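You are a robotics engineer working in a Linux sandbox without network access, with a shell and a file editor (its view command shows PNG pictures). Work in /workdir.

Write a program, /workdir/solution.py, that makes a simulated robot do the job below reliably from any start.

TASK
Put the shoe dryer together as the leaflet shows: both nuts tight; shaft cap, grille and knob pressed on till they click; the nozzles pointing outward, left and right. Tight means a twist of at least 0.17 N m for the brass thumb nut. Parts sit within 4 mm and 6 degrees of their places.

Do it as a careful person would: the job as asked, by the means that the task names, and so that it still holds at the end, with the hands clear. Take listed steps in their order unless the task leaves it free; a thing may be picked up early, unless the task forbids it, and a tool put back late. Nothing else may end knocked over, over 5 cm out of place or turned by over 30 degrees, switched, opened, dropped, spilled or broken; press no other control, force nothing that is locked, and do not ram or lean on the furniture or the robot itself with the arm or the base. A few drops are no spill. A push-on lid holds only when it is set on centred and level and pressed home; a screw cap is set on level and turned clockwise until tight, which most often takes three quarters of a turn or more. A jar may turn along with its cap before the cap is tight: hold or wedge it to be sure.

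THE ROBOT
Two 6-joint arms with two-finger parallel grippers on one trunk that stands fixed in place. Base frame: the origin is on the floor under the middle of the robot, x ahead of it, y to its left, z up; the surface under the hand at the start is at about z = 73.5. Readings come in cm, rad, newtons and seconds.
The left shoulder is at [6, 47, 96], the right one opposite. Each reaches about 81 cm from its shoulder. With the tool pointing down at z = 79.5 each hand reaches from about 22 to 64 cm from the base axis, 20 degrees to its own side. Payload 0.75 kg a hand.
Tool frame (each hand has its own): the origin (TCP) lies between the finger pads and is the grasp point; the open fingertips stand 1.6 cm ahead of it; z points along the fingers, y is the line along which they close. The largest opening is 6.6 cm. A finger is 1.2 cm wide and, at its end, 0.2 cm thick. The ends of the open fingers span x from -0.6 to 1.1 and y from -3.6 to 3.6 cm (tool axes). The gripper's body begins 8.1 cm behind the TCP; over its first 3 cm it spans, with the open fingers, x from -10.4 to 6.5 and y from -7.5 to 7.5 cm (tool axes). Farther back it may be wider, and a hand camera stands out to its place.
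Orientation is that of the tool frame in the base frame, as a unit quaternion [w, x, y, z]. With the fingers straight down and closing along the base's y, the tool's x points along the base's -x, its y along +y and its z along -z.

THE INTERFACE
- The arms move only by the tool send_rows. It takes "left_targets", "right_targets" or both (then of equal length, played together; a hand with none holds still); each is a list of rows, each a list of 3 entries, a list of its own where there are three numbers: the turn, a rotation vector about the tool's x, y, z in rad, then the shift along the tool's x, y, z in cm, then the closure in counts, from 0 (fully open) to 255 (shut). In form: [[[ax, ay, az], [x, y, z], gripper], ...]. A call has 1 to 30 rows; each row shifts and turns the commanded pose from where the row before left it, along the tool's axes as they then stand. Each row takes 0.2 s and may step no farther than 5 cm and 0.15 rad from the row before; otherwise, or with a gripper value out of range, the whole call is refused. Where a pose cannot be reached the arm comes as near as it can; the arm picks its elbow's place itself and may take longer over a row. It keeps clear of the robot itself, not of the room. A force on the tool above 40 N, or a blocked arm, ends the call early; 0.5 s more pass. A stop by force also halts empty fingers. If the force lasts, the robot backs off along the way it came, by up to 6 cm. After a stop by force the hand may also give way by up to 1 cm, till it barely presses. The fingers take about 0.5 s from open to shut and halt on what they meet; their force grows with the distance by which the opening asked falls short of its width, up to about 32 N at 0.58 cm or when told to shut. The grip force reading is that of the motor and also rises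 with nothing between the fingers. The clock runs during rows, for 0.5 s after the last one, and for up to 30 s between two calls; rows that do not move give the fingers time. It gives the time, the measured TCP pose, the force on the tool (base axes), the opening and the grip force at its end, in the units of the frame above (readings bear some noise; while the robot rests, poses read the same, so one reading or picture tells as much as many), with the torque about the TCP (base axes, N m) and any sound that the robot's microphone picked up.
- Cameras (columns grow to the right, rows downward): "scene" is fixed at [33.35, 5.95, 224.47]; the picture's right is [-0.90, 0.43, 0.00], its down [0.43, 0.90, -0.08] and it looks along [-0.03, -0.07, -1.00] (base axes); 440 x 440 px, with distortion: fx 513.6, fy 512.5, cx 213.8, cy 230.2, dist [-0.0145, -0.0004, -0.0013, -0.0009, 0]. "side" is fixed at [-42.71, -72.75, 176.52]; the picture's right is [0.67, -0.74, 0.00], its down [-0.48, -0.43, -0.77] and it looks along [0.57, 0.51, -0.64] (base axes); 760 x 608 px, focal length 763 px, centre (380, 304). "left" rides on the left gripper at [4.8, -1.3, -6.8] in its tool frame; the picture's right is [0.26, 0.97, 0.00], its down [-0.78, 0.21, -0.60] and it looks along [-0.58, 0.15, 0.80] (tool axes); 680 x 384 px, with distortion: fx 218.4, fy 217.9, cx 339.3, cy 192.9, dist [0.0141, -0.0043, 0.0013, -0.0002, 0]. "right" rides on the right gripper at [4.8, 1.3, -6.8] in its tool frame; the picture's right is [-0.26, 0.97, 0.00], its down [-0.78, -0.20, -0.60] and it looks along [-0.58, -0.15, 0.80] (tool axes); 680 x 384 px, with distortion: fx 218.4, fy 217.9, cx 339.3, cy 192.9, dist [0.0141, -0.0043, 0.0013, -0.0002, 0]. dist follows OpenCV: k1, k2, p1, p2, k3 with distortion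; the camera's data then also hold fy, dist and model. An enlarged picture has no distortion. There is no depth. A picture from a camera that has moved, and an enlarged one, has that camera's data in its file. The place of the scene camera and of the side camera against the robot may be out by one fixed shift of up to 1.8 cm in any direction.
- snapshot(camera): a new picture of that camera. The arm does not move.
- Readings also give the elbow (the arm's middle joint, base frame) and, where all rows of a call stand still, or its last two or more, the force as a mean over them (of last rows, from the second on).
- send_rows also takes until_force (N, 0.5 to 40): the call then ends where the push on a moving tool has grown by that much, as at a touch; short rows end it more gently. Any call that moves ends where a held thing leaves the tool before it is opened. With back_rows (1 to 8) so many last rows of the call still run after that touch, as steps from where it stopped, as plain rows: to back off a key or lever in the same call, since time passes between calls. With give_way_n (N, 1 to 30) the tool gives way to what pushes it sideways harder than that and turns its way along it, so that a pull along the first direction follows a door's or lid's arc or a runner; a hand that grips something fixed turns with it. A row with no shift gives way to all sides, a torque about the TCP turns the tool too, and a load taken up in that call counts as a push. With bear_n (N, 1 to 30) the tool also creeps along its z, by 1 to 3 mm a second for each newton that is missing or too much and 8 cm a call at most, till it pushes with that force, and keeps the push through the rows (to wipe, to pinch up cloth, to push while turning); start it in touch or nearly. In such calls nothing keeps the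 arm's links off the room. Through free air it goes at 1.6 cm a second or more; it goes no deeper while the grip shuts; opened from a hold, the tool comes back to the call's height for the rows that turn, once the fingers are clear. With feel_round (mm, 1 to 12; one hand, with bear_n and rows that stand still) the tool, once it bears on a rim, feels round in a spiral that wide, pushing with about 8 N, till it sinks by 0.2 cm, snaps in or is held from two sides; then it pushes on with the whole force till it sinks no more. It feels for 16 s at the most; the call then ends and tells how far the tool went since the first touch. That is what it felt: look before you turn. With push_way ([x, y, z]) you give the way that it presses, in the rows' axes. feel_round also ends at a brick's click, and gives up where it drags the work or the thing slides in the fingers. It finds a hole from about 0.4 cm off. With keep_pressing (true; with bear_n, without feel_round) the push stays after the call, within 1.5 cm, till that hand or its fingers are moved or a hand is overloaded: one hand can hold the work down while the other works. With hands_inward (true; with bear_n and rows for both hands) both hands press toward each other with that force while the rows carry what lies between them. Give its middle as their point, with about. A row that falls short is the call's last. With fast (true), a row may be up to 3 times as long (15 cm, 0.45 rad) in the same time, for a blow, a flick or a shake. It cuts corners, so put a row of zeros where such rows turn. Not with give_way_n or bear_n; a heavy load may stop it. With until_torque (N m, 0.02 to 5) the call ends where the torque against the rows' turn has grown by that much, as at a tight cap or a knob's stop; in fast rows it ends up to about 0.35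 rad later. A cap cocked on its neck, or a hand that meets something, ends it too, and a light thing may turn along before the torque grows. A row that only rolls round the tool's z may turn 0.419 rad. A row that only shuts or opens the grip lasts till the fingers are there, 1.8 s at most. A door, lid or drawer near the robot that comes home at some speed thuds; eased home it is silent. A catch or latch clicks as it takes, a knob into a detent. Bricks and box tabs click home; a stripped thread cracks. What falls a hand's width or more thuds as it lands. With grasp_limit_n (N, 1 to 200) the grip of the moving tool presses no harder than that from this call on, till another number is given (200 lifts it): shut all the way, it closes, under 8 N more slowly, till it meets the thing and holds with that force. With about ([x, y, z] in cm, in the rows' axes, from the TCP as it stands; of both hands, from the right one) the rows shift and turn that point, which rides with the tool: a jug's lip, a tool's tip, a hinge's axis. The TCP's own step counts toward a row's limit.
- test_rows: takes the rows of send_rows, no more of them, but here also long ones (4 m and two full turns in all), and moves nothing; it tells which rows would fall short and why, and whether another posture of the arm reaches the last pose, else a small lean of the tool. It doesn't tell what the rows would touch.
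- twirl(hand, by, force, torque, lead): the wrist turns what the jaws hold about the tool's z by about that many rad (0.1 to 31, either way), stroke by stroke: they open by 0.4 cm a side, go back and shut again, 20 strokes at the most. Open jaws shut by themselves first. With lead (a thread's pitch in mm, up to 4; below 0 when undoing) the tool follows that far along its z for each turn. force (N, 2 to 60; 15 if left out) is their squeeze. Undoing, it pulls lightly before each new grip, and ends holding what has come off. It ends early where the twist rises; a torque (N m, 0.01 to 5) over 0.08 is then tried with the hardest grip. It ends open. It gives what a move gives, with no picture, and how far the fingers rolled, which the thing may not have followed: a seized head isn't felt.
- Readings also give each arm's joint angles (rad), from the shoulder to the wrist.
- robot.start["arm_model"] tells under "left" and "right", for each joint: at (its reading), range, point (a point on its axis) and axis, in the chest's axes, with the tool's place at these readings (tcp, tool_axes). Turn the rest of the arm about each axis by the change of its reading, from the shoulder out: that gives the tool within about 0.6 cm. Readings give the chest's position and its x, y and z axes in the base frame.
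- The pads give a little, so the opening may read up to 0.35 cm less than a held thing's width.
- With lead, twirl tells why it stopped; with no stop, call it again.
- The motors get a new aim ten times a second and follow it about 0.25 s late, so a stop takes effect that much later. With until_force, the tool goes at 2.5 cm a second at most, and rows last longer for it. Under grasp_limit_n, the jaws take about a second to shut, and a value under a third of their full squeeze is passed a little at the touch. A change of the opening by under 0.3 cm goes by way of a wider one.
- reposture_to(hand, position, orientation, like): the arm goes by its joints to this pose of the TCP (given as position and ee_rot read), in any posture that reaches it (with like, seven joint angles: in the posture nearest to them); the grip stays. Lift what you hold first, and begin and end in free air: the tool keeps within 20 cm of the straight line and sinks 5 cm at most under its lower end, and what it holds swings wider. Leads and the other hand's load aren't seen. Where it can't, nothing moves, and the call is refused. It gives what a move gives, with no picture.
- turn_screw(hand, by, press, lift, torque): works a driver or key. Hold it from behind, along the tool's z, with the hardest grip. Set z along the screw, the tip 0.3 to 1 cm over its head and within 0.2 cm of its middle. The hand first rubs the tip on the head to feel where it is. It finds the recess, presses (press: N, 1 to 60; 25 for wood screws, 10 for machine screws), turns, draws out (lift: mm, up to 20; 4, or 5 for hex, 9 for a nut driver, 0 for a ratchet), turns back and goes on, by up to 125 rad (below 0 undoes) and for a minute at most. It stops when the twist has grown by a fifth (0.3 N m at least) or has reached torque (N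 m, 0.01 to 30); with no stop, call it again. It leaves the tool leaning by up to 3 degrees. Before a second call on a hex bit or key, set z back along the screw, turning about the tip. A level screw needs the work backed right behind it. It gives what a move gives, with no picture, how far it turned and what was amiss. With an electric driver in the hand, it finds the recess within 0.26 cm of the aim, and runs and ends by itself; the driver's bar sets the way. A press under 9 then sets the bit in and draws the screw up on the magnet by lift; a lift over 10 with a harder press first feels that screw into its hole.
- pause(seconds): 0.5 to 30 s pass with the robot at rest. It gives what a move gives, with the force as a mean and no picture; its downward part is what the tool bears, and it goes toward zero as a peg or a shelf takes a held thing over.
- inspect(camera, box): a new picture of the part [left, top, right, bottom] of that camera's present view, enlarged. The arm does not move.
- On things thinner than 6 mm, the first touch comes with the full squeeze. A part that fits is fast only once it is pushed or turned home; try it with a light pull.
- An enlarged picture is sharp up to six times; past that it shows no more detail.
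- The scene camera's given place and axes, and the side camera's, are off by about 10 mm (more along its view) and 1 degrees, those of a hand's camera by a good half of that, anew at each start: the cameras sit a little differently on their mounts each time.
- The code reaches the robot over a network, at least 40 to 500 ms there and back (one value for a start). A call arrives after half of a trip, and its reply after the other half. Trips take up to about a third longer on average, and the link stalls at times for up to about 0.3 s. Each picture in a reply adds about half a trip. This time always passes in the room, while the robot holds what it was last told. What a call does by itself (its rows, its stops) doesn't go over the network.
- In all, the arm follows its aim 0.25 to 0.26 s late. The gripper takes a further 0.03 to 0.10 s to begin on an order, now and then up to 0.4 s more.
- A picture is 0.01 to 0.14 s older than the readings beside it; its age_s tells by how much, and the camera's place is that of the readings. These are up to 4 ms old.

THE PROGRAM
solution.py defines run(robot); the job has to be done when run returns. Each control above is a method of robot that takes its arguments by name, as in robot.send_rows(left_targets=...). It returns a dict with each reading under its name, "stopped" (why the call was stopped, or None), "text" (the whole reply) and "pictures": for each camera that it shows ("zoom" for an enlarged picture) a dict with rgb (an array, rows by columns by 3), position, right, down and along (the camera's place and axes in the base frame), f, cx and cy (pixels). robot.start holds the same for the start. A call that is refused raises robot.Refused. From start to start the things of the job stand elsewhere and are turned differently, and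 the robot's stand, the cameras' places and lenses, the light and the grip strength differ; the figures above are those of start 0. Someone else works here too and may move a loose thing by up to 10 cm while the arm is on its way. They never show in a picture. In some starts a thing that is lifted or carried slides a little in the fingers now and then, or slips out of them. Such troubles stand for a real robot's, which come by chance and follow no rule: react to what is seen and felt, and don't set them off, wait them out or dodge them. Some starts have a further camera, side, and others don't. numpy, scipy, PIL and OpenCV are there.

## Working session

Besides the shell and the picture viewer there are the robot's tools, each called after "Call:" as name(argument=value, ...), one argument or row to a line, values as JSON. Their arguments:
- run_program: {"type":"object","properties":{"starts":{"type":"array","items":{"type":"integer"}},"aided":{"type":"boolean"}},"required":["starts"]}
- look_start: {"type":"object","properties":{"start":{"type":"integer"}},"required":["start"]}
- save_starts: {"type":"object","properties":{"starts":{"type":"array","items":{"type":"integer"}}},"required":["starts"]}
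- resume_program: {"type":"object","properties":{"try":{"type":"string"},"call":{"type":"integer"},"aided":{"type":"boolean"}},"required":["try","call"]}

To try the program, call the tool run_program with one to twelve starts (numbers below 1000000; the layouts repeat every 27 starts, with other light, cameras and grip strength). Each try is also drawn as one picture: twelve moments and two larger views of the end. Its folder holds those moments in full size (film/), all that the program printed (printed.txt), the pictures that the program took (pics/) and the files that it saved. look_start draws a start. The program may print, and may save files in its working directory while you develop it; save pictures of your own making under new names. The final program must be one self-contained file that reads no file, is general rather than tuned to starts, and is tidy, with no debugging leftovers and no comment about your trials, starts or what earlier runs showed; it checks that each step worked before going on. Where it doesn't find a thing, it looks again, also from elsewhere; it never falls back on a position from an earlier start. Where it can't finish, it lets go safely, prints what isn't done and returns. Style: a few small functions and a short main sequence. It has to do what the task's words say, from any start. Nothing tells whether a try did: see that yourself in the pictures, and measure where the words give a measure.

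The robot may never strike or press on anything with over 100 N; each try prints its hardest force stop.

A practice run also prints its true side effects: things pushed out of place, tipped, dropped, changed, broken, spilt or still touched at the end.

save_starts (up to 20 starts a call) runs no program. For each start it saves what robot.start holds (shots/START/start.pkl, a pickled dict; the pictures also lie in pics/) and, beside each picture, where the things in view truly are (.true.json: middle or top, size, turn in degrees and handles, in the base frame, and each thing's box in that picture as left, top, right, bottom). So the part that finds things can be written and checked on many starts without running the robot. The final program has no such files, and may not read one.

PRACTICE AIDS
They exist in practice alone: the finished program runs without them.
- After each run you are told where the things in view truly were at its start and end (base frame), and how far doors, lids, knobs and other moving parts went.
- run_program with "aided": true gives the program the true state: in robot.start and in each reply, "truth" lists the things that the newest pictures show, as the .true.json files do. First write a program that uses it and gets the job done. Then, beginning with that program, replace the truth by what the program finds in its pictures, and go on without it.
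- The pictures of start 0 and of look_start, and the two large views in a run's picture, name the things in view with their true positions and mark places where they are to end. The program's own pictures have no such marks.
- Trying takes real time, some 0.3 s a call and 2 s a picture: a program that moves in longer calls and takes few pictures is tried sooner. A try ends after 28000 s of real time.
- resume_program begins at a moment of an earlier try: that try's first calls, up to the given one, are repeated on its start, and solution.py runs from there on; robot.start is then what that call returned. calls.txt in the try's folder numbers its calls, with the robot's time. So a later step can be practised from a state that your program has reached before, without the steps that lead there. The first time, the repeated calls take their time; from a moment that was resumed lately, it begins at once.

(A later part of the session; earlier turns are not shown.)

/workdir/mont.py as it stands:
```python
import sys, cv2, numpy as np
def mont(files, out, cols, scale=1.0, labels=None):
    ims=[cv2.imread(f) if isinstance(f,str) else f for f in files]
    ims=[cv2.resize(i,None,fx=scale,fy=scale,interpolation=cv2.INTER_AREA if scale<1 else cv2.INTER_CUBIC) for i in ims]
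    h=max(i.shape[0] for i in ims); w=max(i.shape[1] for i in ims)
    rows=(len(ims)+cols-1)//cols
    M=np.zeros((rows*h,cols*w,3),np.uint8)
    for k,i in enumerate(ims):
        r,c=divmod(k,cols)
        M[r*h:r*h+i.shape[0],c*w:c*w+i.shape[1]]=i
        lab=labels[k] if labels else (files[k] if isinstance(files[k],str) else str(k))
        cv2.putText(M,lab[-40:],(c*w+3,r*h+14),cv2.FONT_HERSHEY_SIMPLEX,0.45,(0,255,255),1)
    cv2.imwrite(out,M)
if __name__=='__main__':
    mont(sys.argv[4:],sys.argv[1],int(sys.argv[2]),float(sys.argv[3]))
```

```bash
cd /workdir && cat src/f_find.py; cat ed.py lg st.py
```

```text
# ---------------------------------------------------------------- finding things

TINTS = {  # hue, saturation and brightness, measured against the table's wood
    "orange": ((-74, -48), (0.65, 9), (-9, 9)),
    "yellow": ((-100, -73), (0.52, 9), (-9, 9)),
    "red": ((-46, -15), (0.42, 9), (-9, 9)),
    "green": ((-195, -150), (0.1, 9), (-9, 9)),
    "blue": ((-250, -210), (0.15, 9), (-9, 9)),
    "white": ((-270, 90), (0, 0.24), (0.15, 9)),
    "glare": ((-270, 90), (0, 0.6), (0.45, 9)),
    "grey": ((-270, 90), (0, 0.2), (-9, 0.2)),
    "black": ((-270, 90), (0, 0.45), (-9, -0.75)),
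    "beech": ((-75, -50), (0.375, 0.62), (-0.15, 9)),
}

Kind = collections.namedtuple("Kind", "count tints yaws foot least")
KINDS = {
    "housing": Kind(1, "grey black", range(0, 180, 6), FEET, 0.22),
    "lid": Kind(1, "white", range(0, 180, 6), 0, 0.17),
    "long tube": Kind(2, "grey black", [0], 0, 0.33),
    "nozzle": Kind(4, "orange", range(0, 360, 24), 0, 0.2),
    "short tube": Kind(2, "grey black", [0], 0, 0.38),
    "filter": Kind(2, "blue white", range(0, 180, 15), 0.6, 0.42),
    "pot": Kind(2, "green white", [0], 0, 0.27),
    "fan": Kind(1, "yellow", [0], 0, 0.35),
    "grille": Kind(1, "grey black", [0], 0, 0.38),
    "nut": Kind(2, "yellow white glare", [0], 0, 0.4),
    "knob": Kind(1, "white", [0], 0, 0.3),
    "cap": Kind(1, "red", [0], 0, 0.42),
    "rack": Kind(1, "beech", range(0, 180, 6), 0, 0.17),
}
FALLEN = {  # which of its own directions points down when a thing does not stand
    "nozzle": [(0.05, 0.977, 0.207), (0.05, -0.977, 0.207), (-0.4, 0, 0.92)],
    "long tube": [(1, 0, 0)], "short tube": [(1, 0, 0)], "pot": [(1, 0, 0)],
}
BENCH = (17.5, 81), (-72, 66)


def table_grid(spacing, x=BENCH[0], y=BENCH[1], z=TABLE):
    return np.stack(np.meshgrid(np.arange(*x, spacing), np.arange(*y, spacing), [z], indexing="ij"), -1)[:, :, 0]


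class Survey(View):
    """A wide view that is searched by colour and shape."""

    def __init__(self, picture, camera, blockers=()):
        super().__init__(picture, camera, blockers)
        self.open = np.ones(self.rgb.shape[:2], np.uint8)
        self.backdrop = np.zeros(self.open.shape, bool)
        self.claim(self.blockers)
        light = np.log(cv2.GaussianBlur(self.rgb.astype(np.float32), (0, 0), 0.8) + 8)
        grid = table_grid(1.5, (26, 66)).reshape(-1, 3)
        seen = self.sample(light, self.pixels(grid[self.free(grid)])[None])[0]
        warmth = seen[:, 0] - seen[:, 2]
        red, green, blue = cv2.split(light - np.median(seen[warmth >= np.quantile(warmth, 0.35)], 0).astype(np.float32))
        a, b = red - green + 0.17, blue - (red + green) / 2 - 0.3
        self.strange = np.hypot(a - 0.17, b + 0.3)
        colour = cv2.merge([(np.degrees(np.arctan2(b, a)) + 270) % 360 - 270, np.hypot(a, b), (red + green + blue) / 3])
        self.masks = {name: cv2.inRange(colour, *zip(*ranges)) // 255 for name, ranges in TINTS.items()}
        self.edge, self.level, self.ghosts = BENCH[0][0], 0.0, []

    def claim(self, hulls):
        """Keep later searches off these solids."""
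        for hull in hulls:
            if self.local(hull.corners)[:, 2].min() > 0.5:
                cv2.fillConvexPoly(self.open, cv2.convexHull(self.pixels(hull.corners).round().astype(np.int32)), 0)

    def paint(self, tints):
        mask = functools.reduce(cv2.max, [self.masks[name] for name in tints.split()])
        return (mask * self.open * ~self.backdrop).astype(np.float32)

    def from_above(self, image, grid):
        return self.sample(image, self.pixels(grid)) * self.inside(grid)

    def table_edge(self):
        """How near to the robot the table's wood comes."""
        grid = table_grid(0.5, (15, 40), (-50, 50))
        strange = np.quantile(self.sample(self.strange, self.pixels(grid)), 0.3, axis=1)
        return grid[np.argmax(strange < 0.06), 0, 0]

    def claim_backdrop(self):
        """Keep later searches off the wall, the leaflet and other broad things."""
        scale = self.f / (self.eye[2] - TABLE)
        other = cv2.morphologyEx((self.strange > 0.15).astype(np.uint8), cv2.MORPH_OPEN, np.ones((3, 3)))
        other = cv2.morphologyEx(other, cv2.MORPH_CLOSE, np.ones((round(scale),) * 2)) * self.open
        core = cv2.distanceTransform(other, cv2.DIST_L2, 3) > 4.5 * scale
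        self.backdrop = (cv2.distanceTransform((~core).astype(np.uint8), cv2.DIST_L2, 3) < 7 * scale) & (other > 0)

    def blobs(self, paint, radius, z, near, count):
        """Places at the height z where patches of paint of about this radius lie."""
        grid = table_grid(0.4, z=z)
        top = self.from_above(paint, grid) * (grid[..., 0] > self.edge - 1)
        size = radius / 0.4
        blob = cv2.GaussianBlur(top, (0, 0), 0.45 * size) - 0.9 * cv2.GaussianBlur(top, (0, 0), 1.1 * size)
        blob *= np.interp(abs(grid[..., 1]), (46, 54), (1, 0.6 if radius < 1.3 else 0.9))
        if near is not None:
            blob *= norm(grid[..., :2] - near[0][:2], axis=2) < near[1]
        least = max(0.03, 0.2 * blob.max())
        while count and blob.max() > least:
            row, column = np.unravel_index(blob.argmax(), blob.shape)
            cv2.circle(blob, (int(column), int(row)), int(5 + 0.6 * size), 0, -1)
            count -= 1
            yield grid[row, column]

    def search(self, kind, downs, near):
        """Likely fits of this kind of thing, resting in these ways; near is a place and a distance."""
        shape, paint, guesses = SHAPES[kind], self.paint(KINDS[kind].tints), []
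        girth = np.ptp(shape.corners, axis=0).prod() ** (1 / 3) / 2 * (1.5 if shape.radius > 10 else 1)
        spare = 2 if shape.radius > 10 else 7 if shape.radius > 3 else 14
        for down in downs:
            rest = resting(kind, pose(axes=between(np.array(down), -UP)), self.level or None)
            middle = carry(rest, shape.middle)
            for place in self.blobs(paint, girth, middle[2], near, 3 * KINDS[kind].count + spare):
                found = []
                for yaw in KINDS[kind].yaws if down[2] == -1 else range(0, 360, 24):
                    T = flat(*place, yaw * DEG) @ pose(-middle) @ rest
                    found += [(score, self.grounded(kind, S, T)) for score, S
                              in self.best_shifts(shape, T, 1.5 + 0.45 * shape.radius, 2, paint)]
                guesses += distinct(found, 3)
        guesses = distinct(guesses, 5 * KINDS[kind].count + spare - 2)
        slips = (0, -7.1, 7.1) if kind == "rack" else [0]
        fits = [refine(shape, [self], T, T, self.unsure(kind, T)) for _, S in guesses for x in slips for T in [S @ flat(x, 0, 0)]]
        return [self.facing(kind, fit) for fit in fits] if kind in ("housing", "lid") else fits

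    def unsure(self, kind, T):
        if self.level:
            return doubt((3, 3, 1), (10, 10, 30))
        if kind == "nozzle":
            return doubt((3, 3, 0.3), (3, 3, 30) if T[2, 2] > 0.99 else (8, 8, 30))
        return doubt((3, 3, 0.02), (0.05, 0.05, 10))

    def facing(self, kind, fit):
        """Of a fit and its half turn, the one on which the timer's side is right."""
        ways = [fit.T, fit.T @ flat(0, 0, 0, math.pi)]
        T = max(ways, key=lambda T: refine(MARKS[kind], [self], T, T, doubt(0.05, 0.1), (3, 2)).score)
        return refine(SHAPES[kind], [self], T, T, self.unsure(kind, T), (3, 2))

    def grounded(self, kind, seen, rest):
        """The attitude rest, moved level to where the pose seen lies in the picture."""
        middle = carry(rest, SHAPES[kind].middle)
        return shifted(rest, self.on_level(self.pixels(carry(seen, SHAPES[kind].middle)), middle[2]) - middle)

    def merit(self, kind, fit, paint):
        share = self.sample(paint, self.pixels(carry(fit.T, SHAPES[kind].body))[None]).mean()
        if kind == "rack":
            share = 0.5 + 0.2 * share
        elif kind in ("nut", "knob"):
            hole = refine(MARKS["nut"], [self], fit.T, fit.T, doubt(0.08, 0.1), (3, 2)).score
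            share = min(share, 0.35 + 0.6 * (hole if kind == "nut" else 1 - hole))
        belied = sum(ghost.kind == kind and norm(ghost.T[:3, 3] - fit.T[:3, 3]) < 1.5 for ghost in self.ghosts)
        return fit.score * min(1, share / 0.7) * 0.75 ** belied

    def take(self, kind, count, near=None):
        """Up to count poses of this kind of thing, standing or else fallen; they are claimed."""
        if kind == "nozzle":
            return self.choose(kind, count, self.search(kind, [-UP] + FALLEN[kind], near))
        found = self.choose(kind, count, self.search(kind, [-UP], near))
        if len(found) < count and kind in FALLEN:
            found += self.choose(kind, count - len(found), self.search(kind, FALLEN[kind], near))
        return found

    def choose(self, kind, count, fits):
        found = []
        while fits and len(found) < count:
            paint = self.paint(KINDS[kind].tints)
            merits = [self.merit(kind, fit, paint) * (1 - 0.002 * abs(fit.T[1, 3])) for fit in fits]
            if max(merits) < KINDS[kind].least:
                break
            found.append(fits[np.argmax(merits)].T)
            print("  found", kind, round(max(merits), 2), found[-1][:3, 3], round(found[-1][2, 2], 2))  #dbg
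            hulls = [hull.moved(found[-1]) for hull in SHAPES[kind].hulls]
            self.claim(hulls)
            self.blockers += hulls
        return found

    def clutter(self, grid):
        """Over a grid on the table: guessed heights of what is not known, and where the wood is bare."""
        cell = grid[1, 0, 0] - grid[0, 0, 0]
        seen = cv2.erode(self.from_above(self.open, grid), np.ones((round(1.4 / cell),) * 2))
        seen &= grid[..., 0] > self.edge + 1
        other = (self.from_above(self.strange, grid) > 0.13) * seen
        other = cv2.morphologyEx(other, cv2.MORPH_OPEN, np.ones((round(0.8 / cell),) * 2))
        depth = cell * cv2.distanceTransform(cv2.morphologyEx(other, cv2.MORPH_CLOSE, np.ones((7, 7))), cv2.DIST_L2, 3)
        broad = self.from_above(self.backdrop.astype(np.uint8), grid) * seen
        heights = np.where(broad, 4 * cv2.dilate(depth, np.ones((round(4 / cell),) * 2)), 4 * depth).clip(0, 32)
        return (TABLE - 0.1 + heights).astype(np.float32), self.inside(grid) & (grid[..., 0] > self.edge + 1)


def distinct(guesses, count):
    """The best of these scored poses, without near repeats."""
    kept = []
    for score, T in sorted(guesses, key=lambda guess: -guess[0]):
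        if len(kept) < count and all(norm(T[:3, 3] - S[:3, 3]) > 0.6 or norm(T[:3, :3] - S[:3, :3]) > 0.3 for _, S in kept):
            kept.append((score, T))
    return kept


def resting(kind, T, foot=None):
    """T, raised or lowered till the thing stands on the table."""
    foot = -0.2 if kind == "nozzle" and T[2, 2] < 0.5 else KINDS[kind].foot if foot is None else foot
    return shifted(T, UP * (TABLE + foot - carry(T, SHAPES[kind].corners)[:, 2].min()))
def sub(f,*pairs):
    s=open(f).read()
    for a,b in zip(pairs[::2],pairs[1::2]):
        assert s.count(a)==1,(f,a,s.count(a)); s=s.replace(a,b)
    open(f,'w').write(s)
#!/bin/bash
# lg [run-number] [extra exclude pattern]: short log
d=$(ls -d runs/${1:-}* | tail -1); echo $d
grep -v "\[o[0-9]\|hold\|travel\|found\|fingers 0\|^      [0-9] .*\] 0\.[2-9]${2:+\\|$2}" $d/log.txt | cut -c1-150
import sys,glob,re,collections
res=collections.defaultdict(list)
for f in sorted(sum((glob.glob(f'runs/{a}*/log.txt') for a in sys.argv[1:]),[])):
    kind=None; att=None
    for l in open(f):
        if l.startswith('MOVE'): kind=re.match(r'MOVE (.*?) (left|right)',l)[1]; att=[]; res[kind].append(att)
        m=re.match(r'      (\d+) \[',l)
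        if m and att is not None:
            if m[1]=='0': att.append(0)
            att[-1]+=1
        if l.startswith('Trouble') and att is not None: att.append('T'); att=None
for k,v in res.items(): print(k,' '.join('/'.join(map(str,a)) or '-' for a in v))
```

```bash
cd /workdir && ls runs | tail -20; python st.py 022; grep -n "MOVE filter" runs/022_start46/log.txt | head; 
```

```text
014_start19
015_start19
016_start19
017_start19
018_start19
019_start19
020_start0
020_start19
020_start7
020_start9
021_start19
022_start27
022_start31
022_start35
022_start46
022_start47
022_start53
023_start31
023_start47
024_start47
fan - 8 7 - 17 14 - 7 6
cap 10 9 9 10/12/9/T 20 - 7 9
filter 7 10 5 15 4/T T 30 11 32/T 45/T T 45/5/T 45/28/45/T T 9/T 17/T 15/T T - - - - - - - - - - - - - - - - 9 7
pot T T 6 8 T T T T T 5 7 4 25
lid 9/T 7 5 8
nut 7/T 9 13 15/T 13/T 23/20/T
grille 9 8 19
knob T T 17 19 25
long tube 18 7 T T T T 28 10 6 8
short tube 19 7 T 8 9 - 22 8
nozzle 39/16 24 21 8 24 22/29/30/T 24/12 9 10 7 18 5 7 10
304:MOVE filter left True 4.6 [23.86 35.94 78.95] [-0.12 -0.01 -0.99] [38.53  2.49 74.1 ]
399:MOVE filter left True 6.0 [23.44 40.58 78.95] [-0.12 -0.01 -0.99] [37.96  2.43 74.1 ]
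497:MOVE filter left True 5.3 [53.28 50.46 79.  ] [-0.  0. -1.] [37.96  2.43 74.1 ]
523:MOVE filter left True 5.3 [52.73 49.95 79.  ] [-0.  0. -1.] [37.96  2.43 74.1 ]
642:MOVE filter left True 7.8 [41.33  2.89 80.65] [ 0.25 -0.04 -0.97] [37.92  2.38 74.1 ]
832:MOVE filter left True 4.2 [53.19 49.92 78.95] [ 0.    0.12 -0.99] [32.1   4.07 74.1 ]
```

```bash
cd /workdir && awk '/MOVE lid/{f=1} f' runs/022_start35/log.txt | grep -v "\[o[0-9]" | cut -c1-170 | head -150
```

```text
MOVE lid left True 2.4 [52.13 26.98 75.07] [ 0.    0.26 -0.97] [35.67 -3.28 79.7 ]
  travel left [40.56 -2.29 86.28] risk 1.3 38
  housing 0.55 678 [-0.05 -0.05  0.09] [ 0.42  0.28 -0.25]
  travel left [52.11 25.09 83.16] risk 1.3 39
  track lid 0.76 484 [-0.06 -0.42  0.16] [-0.2  -0.07  0.31]
  track lid 0.77 467 [ 0.02  0.02 -0.09] [-0.04 -0.02 -0.07]
   ease 1.43 left 0.03 [ 1.9 -2.2  6.3] None
  at pick [ 0.01 -0.01  0.03]
  hold 0.81 302 5.09 [ 0.08 -0.    0.   -0.25 -0.48 -0.03]
  travel left [40.54 -2.27 86.16] risk 1.7 48
  housing 0.18 11 [-0.25  0.04 -0.  ] [ -0.    -0.02 -11.84]
  hold 0.77 302 5.09 [ 0.01  0.01  0.01 -0.02 -0.05 -0.  ]
  seat 0.0 0 [0. 0. 0.] load off [ 0.46  0.12  4.78  0.65 -0.79 -0.03]
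  hold 0.77 303 5.09 [-0.   -0.    0.    0.    0.01 -0.01]
  seat 0.0 0 [0. 0. 0.] load off [-0.05  0.05  2.52 -0.16 -0.14  0.16]
      0 [-0.05  0.05] 0.67 [ 1.2 -1.2  0. ] [ 0.16  0.14 -0.16]
      1 [-0.14  0.06] 0.35 [-0.6  0.5  0.1] [ 0.07  0.06 -0.16]
      2 [-0.18  0.1 ] -0.02 [-3.9  5.6 -0.7] [-0.09 -0.26 -0.12]
      3 [-0.12  0.05] -0.18 [-4.2  6.1 -2.4] [-0.08 -0.25 -0.04]
      4 [-0.1   0.02] -0.42 [-5.4  5.7 -1. ] [-0.25 -0.42 -0.1 ]
   ease 1.7 left 0.33 [-1.4  1.1  0.8] stopped in row 4 (left hand): the force 
   ease 0.33 left 0.4 [-0.5 -0.1 -0.6] stopped in row 1 (left hand): the force 
  hold 0.66 296 5.09 [-0.01  0.   -0.05 -0.29 -0.63  0.07]
   in [ 0.16 -0.19  0.01]
  housing 0.37 324 [ 0.23 -0.1   0.64] [-0.18 -0.15 -0.62]
  track lid 0.63 438 [ 0.01  0.07 -0.08] [ 0.   -0.02 -0.22]
  FINAL lid False [ 0.01 -0.23 -0.07  0.15 -0.11  0.21]
== done lid call 327 cpu 97 wall 771
MOVE nut right True 2.1 [ 29.97 -42.37  75.41] [-0.11  0.05 -0.99] [41.42 -3.06 80.1 ]
  travel left [ 24.  66. 106.] risk 1.2 34
  travel right [ 30.35 -42.53  79.73] risk 0.6 17
  track nut 0.7 143 [-0.11 -0.6   0.27] [ 0.12 -0.01 -0.01]
  track nut 0.68 144 [-0.08  0.08  0.14] [-0.01  0.14  0.08]
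   ease 1.53 left 0.13 [ 1.3 -0.4  3.1] None
  at pick [-0.12 -0.04  0.01]
  hold 0.59 118 2.3 [-0.13 -0.02  0.23 -0.24  1.19 -0.05]
  travel right [41.36 -3.21 86.71] risk 0.9 26
  housing 0.64 398 [-0.03 -0.12  0.08] [0.02 0.38 0.19]
  hold 0.74 115 2.3 [-0.03 -0.01  0.03 -0.28  0.07 -0.06]
  seat 0.64 138 [0.03 0.02 0.06] load off [-0.11 -0.19  3.35 -1.34 -0.35 -0.02]
  hold 0.73 115 2.3 [-0.    0.01  0.   -0.25 -0.04 -0.05]
  seat 0.74 70 [0.01 0.   0.01] load off [ 0.23 -0.1   2.15 -0.53 -0.1  -0.06]
      0 [ 0.23 -0.1 ] 0.7 [0.3 2.4 1.3] [0.53 0.1  0.06]
      1 [ 0.08 -0.18] 0.04 [2.4 3.3 0.4] [ 0.27 -0.11  0.01]
      2 [ 0.08 -0.18] 0.02 [-1.  -0.8  4. ] [ 0.27 -0.11  0.01]
      3 [ 0.08 -0.17] 0.02 [-3.5 -4.7  1.4] [ 0.27 -0.12  0.17]
      4 [ 0.08 -0.16] 0.02 [-2.9 -5.2  2.4] [ 0.27 -0.12  0.25]
      5 [0.11 0.05] -0.01 [-2.9 -6.1  4.1] [-0.06 -0.09  0.09]
      6 [0.12 0.18] -0.01 [-0.3 -4.1  6.6] [-0.29  0.01  0.1 ]
      7 [0.16 0.26] -0.05 [ 3.6  3.2 12.4] [-0.6   0.19  0.12]
      8 [0.14 0.28] -0.05 [ 6.8  7.2 10.6] [-0.91  0.38  0.15]
      9 [-0.1   0.12] -0.23 [7.3 8.4 2.6] [-0.33  0.44 -0.16]
      10 [-0.12  0.08] -0.32 [ 3.7  2.7 -0.4] [-0.16  0.43 -0.24]
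      11 [-0.13  0.07] -0.32 [5.2 5.5 2.1] [-0.16  0.43 -0.24]
      12 [-0.13  0.07] -0.38 [6.1 7.5 3.4] [-0.16  0.43 -0.24]
   ease 1.38 left 0.95 [0.1 0.4 2.7] stopped in row 3 (right hand): the force
   ease 0.95 left 0.95 [-1.6 -2.2  2.2] stopped in row 1 (right hand): the force
  hold 0.69 116 2.3 [ 0.03  0.   -0.04 -0.1   1.09 -0.02]
   in [-0.06  0.11  0.7 ]
  housing 0.69 413 [ 0.07 -0.06 -0.05] [-0.18  0.44  0.25]
  track nut 0.67 144 [ 0.2   0.07 -0.04] [ 0.7  -0.89 -0.28]
  FINAL nut False [ 0.    0.17  0.67  2.15 -1.15 -0.  ]
TIGHTEN right 2.6 5.4 [ 0.  0. -1.]
  travel right [41.55 -3.16 86.76] risk 1.9 56
  track nut 0.67 145 [0.09 0.14 0.25] [ 1.96 -0.21 -0.01]
  track nut 0.65 144 [ 0.03 -0.03  0.01] [-0.53 -0.49 -0.16]
   ease 1.29 left 0.23 [-0.1  0.1  1. ] None
   ease 0.23 left 0.48 [-2.  -2.8 -0.6] stopped in row 1 (right hand): the force
  at pick [-0.02 -0.2  -0.44]
   stroke 2.7156732207703382 [-2.7 -2.2  0.2] [-0.01, -0.12, 0.03] 2.33 None
  track nut 0.61 144 [ 0.04 -0.09 -0.08] [-0.12 -0.07 -1.  ]
   nut [0.15 0.03 0.68] tool [-0.12 -0.17 -0.37]
   ease 0.42 left 0.79 [-0.6 -1.3  0.2] stopped in row 1 (right hand): the force
   stroke 2.7081797489692736 [ 1.1  1.1 -0.2] [0.09, 0.09, 0.02] 2.39 None
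  track nut 0.62 145 [ 0.08 -0.04  0.02] [-0.04 -0.14 -1.68]
   nut [ 0.23 -0.01  0.7 ] tool [-0.21 -0.17 -0.93]
   ease 0.97 left 0.54 [ 2.1  2.7 -0.7] None
   ease 0.54 left 0.48 [ 5.7  8.1 -0.8] None
   ease 0.48 left 0.63 [-2.6 -4.2  0.1] None
   ease 0.63 left 0.4 [-3.8 -4.3  0.4] None
   stroke 2.724942099099733 [-6.2 -9.1  1. ] [0.09, 0.02, 0.03] 2.32 None
  track nut 0.67 145 [-0.03 -0.05 -0.26] [-0.03 -0.14 -1.55]
   nut [ 0.2  -0.06  0.44] tool [-0.08  0.13 -0.38]
   ease 0.41 left 0.16 [-3.2 -4.5 -0.2] stopped in row 1 (right hand): the force
   stroke 2.7119654725149034 [0.4 0.3 2.1] [-0.15, 0.07, 0.0] 2.33 None
  track nut 0.68 145 [ 0.01 -0.04 -0.08] [-0.03 -0.05 -0.94]
   nut [ 0.22 -0.1   0.37] tool [-0.07  0.18 -0.19]
   ease 0.27 left 0.73 [-3.4 -3.1 -0.9] None
   ease 0.73 left 0.25 [3.8 5.2 0.8] None
   ease 0.25 left 0.8 [ 6.5  7.3 -0.9] None
   ease 0.8 left 0.45 [-0.2 -1.7 -2.5] None
   stroke 2.7251355540211857 [3.4 3.4 0.3] [-0.11, 0.06, 0.04] 2.33 None
  track nut 0.64 145 [ 0.02 -0.03 -0.08] [ 0.02 -0.01  0.19]
   nut [ 0.24 -0.13  0.28] tool [-0.13  0.05  0.15]
   ease 0.2 left 0.25 [3.9 4.8 0.2] None
   ease 0.25 left 0.27 [ 4.5  6.9 -1.2] None
   ease 0.27 left 0.35 [ 0.6  0.  -1.5] None
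   ease 0.35 left 0.28 [-1.3 -1.7 -2.5] None
   stroke 2.7122503061833734 [ 0.4  1.4 -2.2] [0.02, 0.01, 0.03] 2.37 None
  track nut 0.63 145 [ 0.07 -0.05 -0.02] [-0.05 -0.08 -0.82]
   nut [ 0.31 -0.18  0.26] tool [-0.1   0.13  0.37]
   ease 0.41 left 0.71 [-0.3 -0.8  2.8] None
   ease 0.71 left 0.66 [-1.4 -2.4  0.3] stopped in row 2 (right hand): the force
   stroke 2.7073352764637018 [ 0.6  1.5 -0.3] [-0.1, -0.03, 0.01] 2.33 None
  track nut 0.66 144 [ 0.04 -0.05 -0.1 ] [-0.06 -0.12 -1.34]
   nut [ 0.35 -0.23  0.17] tool [ 0.01 -0.08 -0.49]
   ease 0.5 left 0.36 [-1.3 -1.  -1.2] None
   ease 0.36 left 0.41 [-2.4 -3.2 -0.9] stopped in row 1 (right hand): the force
   stroke -1.0996202461969613 [-1.7 -1.4 -0.5] [0.08, -0.12, -0.07] 2.36 stopped in row 6 (right hand): the torque grew by the amount
  track nut 0.66 145 [ 0.01  0.01 -0.04] [-0.02 -0.04 -0.55]
   nut [ 0.36 -0.22  0.12] tool [-0.15 -0.06 -0.37]
   ease 0.4 left 0.37 [0.7 2.2 0.8] stopped in row 1 (right hand): the force
   twirl the twist at the wrist rose to the torque asked for 1.379 0.33744718748796454 3.77 [-0.55 -0.29  2.  ]
  housing 0.64 282 [ 0.09 -0.19 -0.  ] [ 0.05 -0.09 -0.27]
  track nut 0.62 145 [-0.4   0.16  0.06] [-0.96  1.65 -0.01]
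  TIGHT True [-0.04 -0.07  0.18]
== done nut call 446 cpu 107 wall 1083
MOVE nut right True 2.8 [ 40.17 -27.49  75.45] [ 0. -0. -1.] [30.43 -3.79 80.1 ]
  travel right [ 40.17 -27.49  79.66] risk 1.6 23
  track nut 0.63 144 [-0.13 -0.57  0.24] [ 0.    0.13 -0.09]
  track nut 0.6 145 [-0.02  0.02  0.03] [-0.07  0.19  0.08]
   ease 1.4 left 0.31 [-0.9 -0.7  2.4] None
   ease 0.31 left 0.28 [ 2.1  0.4 -0.4] None
   ease 0.28 left 0.09 [ 2.4  1.5 -2.4] None
  at pick [ 0.   -0.01 -0.09]
  hold 0.67 121 2.34 [-0.08  0.03  0.09 -0.24  1.88  0.02]
  travel right [30.42 -3.95 86.51] risk 1.4 30
  housing 0.69 278 [-0.03  0.12 -0.02] [-0.14  0.37 -0.07]
  hold 0.79 120 2.34 [-0.06 -0.01  0.06 -0.03 -0.41  0.  ]
  seat 0.65 180 [-0.04 -0.1   0.01] load off [-0.03 -0.46  3.7  -1.73 -0.52  0.  ]
  hold 0.8 120 2.34 [-0.01  0.    0.01 -0.16 -0.17  0.01]
  seat 0.61 142 [0.01 0.05 0.02] load off [0.08 0.12 2.53 0.37 0.04 0.07]
      0 [0.08 0.12] 1.08 [0.4 1.4 0.5] [-0.37 -0.04 -0.07]
      1 [0.03 0.05] 0.71 [0.  0.8 1.4] [-0.36 -0.03 -0.05]
      2 [0.04 0.02] 0.58 [0.5 1.4 0.6] [-0.37 -0.03 -0.2 ]
      3 [0.01 0.01] 0.41 [0.  0.6 1.2] [-0.36 -0.02 -0.19]
      4 [ 0.02 -0.02] 0.24 [1.3 0.8 1.3] [-0.36 -0.02 -0.18]
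      5 [-0.01 -0.05] 0.09 [0.5 1.  2.1] [-0.36 -0.02 -0.17]
      6 [ 0.   -0.09] 0.0 [-2.2 -2.3  3.4] [-0.35 -0.    0.24]
      7 [-0.  -0.1] 0.01 [-2.  -3.9  4.7] [-0.18 -0.17  0.24]
      8 [-0.01 -0.09] 0.0 [-2.4 -4.1  4.7] [0.15 0.02 0.31]
      9 [ 0.   -0.09] 0.0 [-2.  -3.6  4.6] [0.14 0.01 0.14]
      10 [ 0.01 -0.08] 0.0 [-2.7 -4.4  5.4] [ 0.05  0.09 -0.01]
      11 [ 0.02 -0.07] 0.0 [-3.1 -6.3  5.7] [ 0.22  0.09 -0.02]
      12 [0.03 0.  ] -0.01 [-3.1 -6.5  7.1] [ 0.22  0.26 -0.02]
      13 [0.06 0.11] -0.11 [ 2.4 -1.1  1.1] [-0.03  0.33 -0.01]
      14 [0.06 0.11] -0.39 [2.5 2.5 2.5] [-0.19  0.33  0.  ]
   ease 1.36 left 0.96 [-0.7 -0.2  5.1] stopped in row 3 (right hand): the force
   ease 0.96 left 0.96 [-0.1  0.1  1.8] stopped in row 1 (right hand): the force
  hold 0.7 120 2.33 [-0.01  0.01  0.   -0.15  0.74  0.01]
```

```bash
cd /workdir && ls -t *.py | head -20; grep -l "slides" *.py; cat dev.py; cat t20.py t18.py
```

```text
t32.py
t31.py
t30.py
dev.py
st.py
t25.py
solution.py
t18.py
t24.py
t22.py
t20.py
t23.py
t21.py
ed.py
pl.py
mo.py
t19.py
t16.py
t17.py
t15.py
import sys,pickle,glob,time,os
sys.path.insert(0,'/workdir')
from mont import mont
PAR={}
def P(n,v): return PAR.setdefault(n,v)
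for f in sorted(glob.glob('/workdir/src/[a-y]_*.py')): exec(compile(open(f).read(),f,'exec'))
np.set_printoptions(precision=2,suppress=True,linewidth=200)
def quat(q): return Rotation.from_quat([q[1],q[2],q[3],q[0]]).as_matrix()
def campose(p):
    u,_,v=np.linalg.svd(np.c_[p['right'],p['down'],p['along']]); return pose(p['position'],u@v)
def load(f): return pickle.load(open(f,'rb'))
def overlay(view,shape,T,col=(0,255,0),im=None,gamma=0.7):
    if im is None: im=(255*(view.rgb[:,:,::-1]/255.)**gamma).astype('u1').copy()
    rows=view.visible(shape,T,3000)
    if len(rows):
        _,at,n=view.project(rows,T); d,s=view.nearest_edges(at,n,rows[:,6],3)
        for a,dd,ss in zip(at,d,s): cv2.circle(im,tuple(np.round(a*4).astype(int)),3,col if abs(dd)<1.5 and ss>.25 else (0,0,255),-1,cv2.LINE_AA,2)
    return im
def merge(tiles,k=3):
    f=tiles[0]['f']; n=440*k
    cx=max(t['cx'] for t in tiles); cy=max(t['cy'] for t in tiles); rgb=np.zeros((n,n,3),'u1')
    for t in tiles:
        s=f/t['f']; M=np.array([[s,0,cx-s*t['cx']],[0,s,cy-s*t['cy']]])
        cv2.warpAffine(t['rgb'],M,(n,n),rgb,cv2.INTER_LINEAR,cv2.BORDER_TRANSPARENT)
    return dict(tiles[0],rgb=rgb,f=f,cx=cx,cy=cy)
import json
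def pic(f):
    p=json.load(open(f[:-4]+'.json')); p={k:(np.array(v) if isinstance(v,list) else v) for k,v in p.items()}; p['rgb']=cv2.imread(f)[:,:,::-1]; return p
def survey(s): return load(glob.glob(f'/workdir/runs/*_start{s}/survey.pkl')[0])
NAMES={'dryer housing':'housing','dryer lid':'lid','yellow fan wheel':'fan','red shaft cap':'cap','blue filter':'filter','green charcoal pot':'pot','long air tube':'long tube','short air tube':'short tube','orange nozzle':'nozzle'}
def truths(tr):
    out={}
    for t in tr:
        if t['name'] not in NAMES: continue
        k=NAMES[t['name']]; T=flat(*t['centre'][:2],t['foot_top_z'][0],t.get('yaw',0)*DEG)
        if k=='nozzle' and t.get('tilt',0)<5: T=T@pose((-1.4,0,0))
        out[(k,)+tuple(np.round(t['centre'],0))]=(k,T,t)
    return list(out.values())
def scene_view(s):
    d=survey(s); m=merge(d['tiles']); V=View(m,campose(m)); tr=truths(d['truth'])
    H=[T for k,T,t in tr if k=='housing'][0]
    f=locate(SHAPES['housing'],[V],H,doubt([5,5,.01],[.01,.01,3]),6)
    return d,m,View(m,H@inv(f.T)@V.camera),tr
def rectify(V,T,x,y,k=20,grid=True):
    xs,ys=np.meshgrid(np.arange(-x,x,1/k),np.arange(y,-y,-1/k))
    at=V.pixels(carry(T,np.stack([xs,ys,0*xs],-1))).astype('f4')
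    im=cv2.remap(V.rgb,at[...,0],at[...,1],cv2.INTER_CUBIC)[:,:,::-1].copy()
    if grid:
        for a in range(-x,x+1):
            for b in range(-y,y+1): cv2.circle(im,(int((a+x)*k),int((y-b)*k)),2 if a%5==0 and b%5==0 else 0,(0,255,0),-1)
    return im
def bench_of(s):
    th,g,tb,am,cp=load(f'/workdir/v/things{s}.pkl'); st={'arm_model':am,'chest position':cp}
    B=Bench({a:Chain(st,a) for a in SIDES}); B.things=[Thing(*t) for t in th]; B.ground,B.table=g,tb; return B
def draw_bench(B,marks=()):
    top=B.terrain().levels[0]; im=cv2.applyColorMap((np.sqrt((top-TABLE).clip(0,30)/30)*255).astype('u1'),cv2.COLORMAP_JET); im[~B.table]//=2
    for T in marks: cv2.polylines(im,[Terrain.cells(carry(T,[(13.5,7.5,0),(-13.5,7.5,0),(-13.5,-7.5,0),(13.5,-7.5,0)]))[:,::-1].astype('i4')],True,(255,255,255))
    return im[::-1,::-1][40:440,100:850].copy()
_TH={}
def raw(d,n):
    """the picture behind overlay n of run dir d"""
    small=lambda im: cv2.resize(cv2.cvtColor(im,cv2.COLOR_BGR2GRAY),(32,18),interpolation=cv2.INTER_AREA).astype('f4')
    if d not in _TH: _TH[d]=[(f,small((255*(cv2.imread(f)/255.)**.7).astype('u1'))) for f in sorted(glob.glob(d+'/pics/*zoom.png'))]
    o=small(cv2.imread(f'{d}/o/{n:03d}.jpg')); return min(_TH[d],key=lambda t:abs(t[1]-o).mean())[0]
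from dev import *
ALL=[s for v in SLOTS.values() for s in v]
def lean(T): return math.acos(-T[2,2])/DEG
def dump(B,s,slot):
    pickle.dump(([(t.kind,t.T.copy(),[i for i,x in enumerate(ALL) if x is t.slot]) for t in B.things],[i for i,x in enumerate(ALL) if x is slot][0]),open(f'v/fail{s}_{slot.kind[:3]}.pkl','wb'))
def undump(s,k):
    B=bench_of(s); th,i=load(f'v/fail{s}_{k}.pkl'); B.things=[]
    for k,T,j in th: B.things.append(Thing(k,T)); B.things[-1].slot=ALL[j[0]] if j else None
    return B,ALL[i]
def sim(s):
    B=bench_of(s); t0=time.process_time(); H=B.housing.T
    if os.environ.get('CACHE') and os.path.exists(f'v/site{s}.pkl'):
        site,h=load(f'v/site{s}.pkl'); site=H if np.allclose(site,H) else site
    else: site=B.best_site(); h=0; pickle.dump((site,h),open(f'v/site{s}.pkl','wb'))
    txt=f'{s}: H({H[0,3]:.0f},{H[1,3]:.0f})->({site[0,3]:.0f},{site[1,3]:.0f}) h={h:.0f} [{time.process_time()-t0:.0f}s]'; n=0; dumped=set()
    if site is not H:
        B.reserved=B.swept(site)
        for k in range(10):
            way=[t for t in B.loose() if B.in_path(site,carry(t.T,t.shape.corners))]
            if not way: break
            m=cheapest(B.aside(t,[]) for t in way)
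            if m.thing is None or m.cost==np.inf: txt+=' CANNOT CLEAR '+str([t.kind for t in way]); break
            m.thing.T=m.goal; txt+=f' ~{m.thing.kind}'; n+=1
        m=B.tugs(site,B.terrain()); txt+=f' tug {m.side[0]}{m.cost:.0f} |'; B.housing.T=site; B.reserved=[]
    for name,slots in SLOTS.items():
        for slot in B.in_order(slots):
            if not B.loose(slot.kind): txt+=' none:'+slot.kind; continue
            for k in range(4):
                m=B.next_move(slot)
                if (m.cost==np.inf or m.slot is not slot) and slot.kind not in dumped: dump(B,s,slot); dumped|={slot.kind} if m.cost==np.inf or k else set()
                if m.cost==np.inf: txt+=f' FAIL:{slot.kind}'; break
                m.thing.T=m.goal
                if m.slot is slot: m.thing.slot=slot; txt+=f' {m.side[0]}{lean(m.pick):.0f}'+(f'(c{m.cost:.0f})' if m.cost>12 else ''); break
                txt+=f' {"^" if m.slot else "~"}{m.thing.kind}'; n+=1
            else: txt+=' LOOP:'+slot.kind
            if not B.fitted(slot): t=B.loose(slot.kind)[0]; t.slot=slot; t.T=B.housing.T@slot.place
            if slot.kind=='nut':
                t=B.fitted(slot); c=B.strokes(shifted(t.T,.5*UP),B.terrain(t)); txt+=f'[{c[0]:.0f},{c[3]:.1f}]'
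    print(txt,f'extra={n} {time.process_time()-t0:.0f}s',flush=True)
if __name__=='__main__':
    for s in sys.argv[1:]: sim(int(s))
from dev import *
import io,contextlib
for s in map(int,sys.argv[1:]):
    d=survey(s); m=merge(d['tiles']); tr=truths(d['truth']); cal=Calibration(d['start'])
    V=Survey(m,campose(m),PLATFORM.hulls); buf=io.StringIO()
    with contextlib.redirect_stdout(buf):
        fix=[T for k,T,t in tr if k=='housing'][0]@inv(V.take('housing',1)[0])
        V=Survey(m,fix@campose(m),PLATFORM.hulls); H=[T for k,T,t in tr if k=='housing'][0]; H[2,3]=TABLE+FEET
        cal.mounts['scene']=campose(m); cal.state[-3:]=*H[:2,3],yaw_of(H); cal.cover[-3:,-3:]=np.diag([.01,.01,1e-5])
        V=View(m,campose(m)); T=inv(fix)@H; cal.see_housing('scene',None,V,refine(SHAPES['housing'],[V],T,T,doubt(1,1)))
        V=Survey(m,cal.camera('scene'),PLATFORM.hulls); V.edge=V.table_edge(); B=Bench(cal.chains)
        for kind in KINDS:
            B.things+=[Thing(kind,T) for T in V.take(kind,KINDS[kind].count)]
            if kind=='lid': V.claim_backdrop()
    B.furnish(); V.claim([h for t in B.all('stand') for h in t.hulls()])
    ground,table=V.clutter(B.grid)
    pickle.dump(([(t.kind,t.T) for t in B.things],ground,table,d['start']['arm_model'],d['start']['chest position']),open(f'v/things{s}.pkl','wb'))
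    bad=[]
    for k,T,t in tr:
        c=np.array(t['centre']); ds=[norm((x.middle()-c)[:2]) for x in B.all(k)]
        if not ds or min(ds)>(1.2 if k!='nozzle' else 1.6 if t.get('tilt',0)<5 else 3.5): bad.append((k,c[:2].tolist(),np.round(min(ds,default=99),1)))
        elif k=='nozzle' and abs(math.acos(B.all(k)[np.argmin(ds)].T[2,2])/DEG-t.get('tilt',0))>15: bad.append((k,c[:2].tolist(),'tilt'))
    if bad: print('BAD',bad,'\n',buf.getvalue())
    print(s,len(B.things),[l.split()[-5] if 0 else ' '.join(l.split()[1:3]) for l in buf.getvalue().splitlines() if l.split()[1] in('nut','knob','rack')],[k for k in KINDS if len(B.all(k))<KINDS[k].count],flush=True)
```

```bash
cd /workdir && cat t30.py | head -50; grep -n -B3 -A8 "housing is not where\|housing 0\.[012]" runs/022_start31/log.txt | cut -c1-150 | head -80; grep -h "torque" runs/02[0-2]*/log.txt | cut -c1-400 | sort | uniq | head -10; grep -h -i "nut\|thumb" runs/022_start35/printed.txt | head
```

```text
from dev import *
def box(e=0.025,sp=.08):
    x,y=3.2-e,.4-e
    s=solid((-3.2+e,3.2-e),(-y,y),(e,4.8-e))+rectangle(x,y,4.8-e,0,0,sp)+rectangle(x,y,e,0,0,sp)
    for a,b in itertools.product((-x,x),(-y,y)): s+=path([(a,b,0),(a,b,4.8)],0,sp)
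    return s
def by_corners(p,px):
    K=np.array([[p['f'],0,p['cx']],[0,p['f'],p['cy']],[0,0,1]])
    P=np.array([q for q,_ in px],float); U=np.array([u for _,u in px],float)
    ok,r,t=cv2.solvePnP(P,U,K,None,flags=cv2.SOLVEPNP_SQPNP); return campose(p)@pose(t.ravel(),turn(r.ravel()))
if __name__=='__main__':
    p=pic('runs/022_start47/pics/197_zoom.png'); V=View(p,campose(p)); ims=[]; out=[]
    held=[((3.2,.4,4.8),(382,35)),((3.2,-.4,4.8),(436,48)),((-3.2,.4,4.8),(291,356)),((-3.2,-.4,4.8),(326,364)),((3.2,.4,0),(355,37))]
    T=by_corners(p,held); print(carry(inv(T),V.eye))
    N=T@pose((0,-0,0)); 
    f=refine(box(),[V],T,T,doubt(.3,3),(4,3,2,2,2)); print(f.score,carry(inv(f.T),V.eye),f.spread)
    im=overlay(V,box(),f.T)
    p2=pic('runs/022_start47/pics/190_zoom.png'); V2=View(p2,campose(p2))
    T2=by_corners(p2,[((3.2,.4,4.8),(371,48)),((3.2,-.4,4.8),(415,58)),((-3.2,.4,4.8),(294,342)),((-3.2,-.4,4.8),(324,348)),((3.2,.4,1.8),(354,56))])
    f2=refine(box(),[V2],T2,T2,doubt(.3,3),(4,3,2,2,2)); print(f2.score,carry(inv(f2.T),V2.eye),f2.spread)
    im2=overlay(V2,box(),f2.T)
    best=max((locate(box(),[V2],f2.T@pose((0,y,0)),doubt(.3,2),1) for y in (3.5,4,4.5,5)),key=lambda f:f.score); print(best.score,carry(inv(best.T),V2.eye),inv(f2.T)@best.T)
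    im2=overlay(V2,box(),best.T,im=im2)
    face=lambda T,y: T@pose((0,y,2.4),turn((math.pi/2,0,0)))
    r=[rectify(V,face(f.T,.4),4,3,56),rectify(V2,face(f2.T,.4),4,3,56),rectify(V2,face(best.T,-.4),4,3,56)]
    a=np.hstack([im,im2]); b=np.hstack(r); b=np.pad(b,((0,0),(0,a.shape[1]-b.shape[1]),(0,0)))
    cv2.imwrite('v/a.png',np.vstack([a,b]))
2-left fingers 0.86 [-0.01 -0.   -0.04]
3-right fingers 0.91 [-0.18 -0.38  0.64]
4-right fingers 0.92 [-0.01  0.01 -0.01]
5:  found housing 0.24 [40.24 -6.82 73.7 ] 1.0
6-  travel right [40.24 -6.82 97.7 ] risk 1.0 28
7-  housing 0.65 897 [-0.74 -2.17  0.04] [-0.45 -1.57 -6.16]
8-     [o000]
9-  travel right [40.24 -6.82 97.7 ] risk 0.6 16
10-  housing 0.59 916 [0.12 0.04 0.07] [-0.1  -0.22 -0.18]
11-     [o001]
12-  travel right [ 24. -66. 106.] risk 1.0 28
13-  travel left [38.67  3.4  99.35] risk 0.9 27
   stroke -1.0996202461969613 [-1.7 -1.4 -0.5] [0.08, -0.12, -0.07] 2.36 stopped in row 6 (right hand): the torque grew by the amount
   stroke -1.116879634584036 [ 0.6 -0.9  0.1] [0.01, -0.05, 0.01] 1.93 stopped in row 6 (left hand): the torque grew by the amount 
   stroke -1.1969416800313273 [ 1.1  0.7 -2.7] [-0.06, 0.06, -0.03] 2.18 stopped in row 5 (right hand): the torque grew by the amount
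   stroke -1.5988075706478424 [-0.2  0.1 -0.3] [-0.07, 0.06, 0.02] 2.84 stopped in row 4 (right hand): the torque grew by the amount
   stroke -1.9950806675460344 [ 0.7  1.7 -1. ] [-0.07, 0.01, -0.08] 2.32 stopped in row 3 (right hand): the torque grew by the amount
   stroke -2.2559395559662203 [5.4 4.4 0. ] [-0.1, 0.04, -0.13] 2.07 stopped in row 3 (right hand): the torque grew by the amount
   stroke -2.5402794281137733 [ 3.3  3.  -0.1] [-0.05, -0.01, -0.12] 2.15 stopped in row 3 (right hand): the torque grew by the amount
   stroke -2.591960117906337 [0.4 2.  1.1] [0.04, 0.07, -0.04] 2.33 stopped in row 2 (right hand): the torque grew by the amount
   stroke -2.59228892974716 [8.3 5.8 1.1] [0.03, -0.04, -0.07] 2.21 stopped in row 2 (right hand): the torque grew by the amount
   stroke -2.594339064768945 [7.9 6.9 0.7] [-0.12, 0.11, -0.14] 2.2 stopped in row 2 (right hand): the torque grew by the amount
```

```bash
cd /workdir && grep -A1 -H "housing 0\.[012][0-9]* [0-9][0-9][0-9]" runs/02[0-4]*/log.txt | cut -c1-150 | head -70; cat runs/022_start35/printed.txt | cut -c1-600 | head -30; ls runs/022_start35
```

```text
runs/020_start7/log.txt:  housing 0.25 495 [-0.11 -1.22  0.05] [-0.19  0.15  1.31]
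runs/020_start7/log.txt-     [o060]
--
runs/020_start7/log.txt:  housing 0.21 298 [-0.05 -0.77 -0.07] [-0.89 -0.39  0.59]
runs/020_start7/log.txt-     [o078]
--
runs/020_start7/log.txt:  housing 0.19 284 [-0.07 -0.82 -0.17] [-1.03 -0.2   0.59]
runs/020_start7/log.txt-     [o096]
--
runs/022_start27/log.txt:  housing 0.15 417 [-1.47 -1.67  3.25] [ -3.25   1.77 -10.99]
runs/022_start27/log.txt-     [o135]
--
runs/022_start27/log.txt:  housing 0.09 658 [  0.51 -17.5    0.01] [  0.    -0.   -12.59]
runs/022_start27/log.txt-     [o136]
--
runs/022_start46/log.txt:  housing 0.24 371 [ 0.15 -0.26 -0.16] [ 0.16 -0.91 11.64]
runs/022_start46/log.txt-     [o030]
--
runs/022_start46/log.txt:  housing 0.27 448 [1.65 0.17 0.29] [-0.27 -2.8  -1.04]
runs/022_start46/log.txt-     [o067]
--
runs/022_start46/log.txt:  housing 0.2 423 [ 1.48 -0.2   0.74] [-1.7  -3.73 -1.33]
runs/022_start46/log.txt-     [o072]
--
runs/022_start46/log.txt:  housing 0.19 925 [ 0.11 -1.37 -0.  ] [-0.    0.01 13.83]
runs/022_start46/log.txt-     [o119]
--
runs/022_start46/log.txt:  housing 0.18 925 [ 0.11 -1.37 -0.  ] [-0.    0.   13.82]
runs/022_start46/log.txt-     [o122]
--
runs/022_start53/log.txt:  housing 0.09 116 [-1.48 -0.78  4.21] [-0.01  2.43 11.65]
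runs/022_start53/log.txt-     [o082]
--
runs/022_start53/log.txt:  housing 0.21 329 [-2.8   1.49  1.97] [-2.07  2.49 -4.72]
runs/022_start53/log.txt-     [o088]
calls.txt
film
film.png
log.txt
o
over0.pkl
over1.pkl
over2.pkl
pics
printed.txt
solution.py
st_survey.pkl
```

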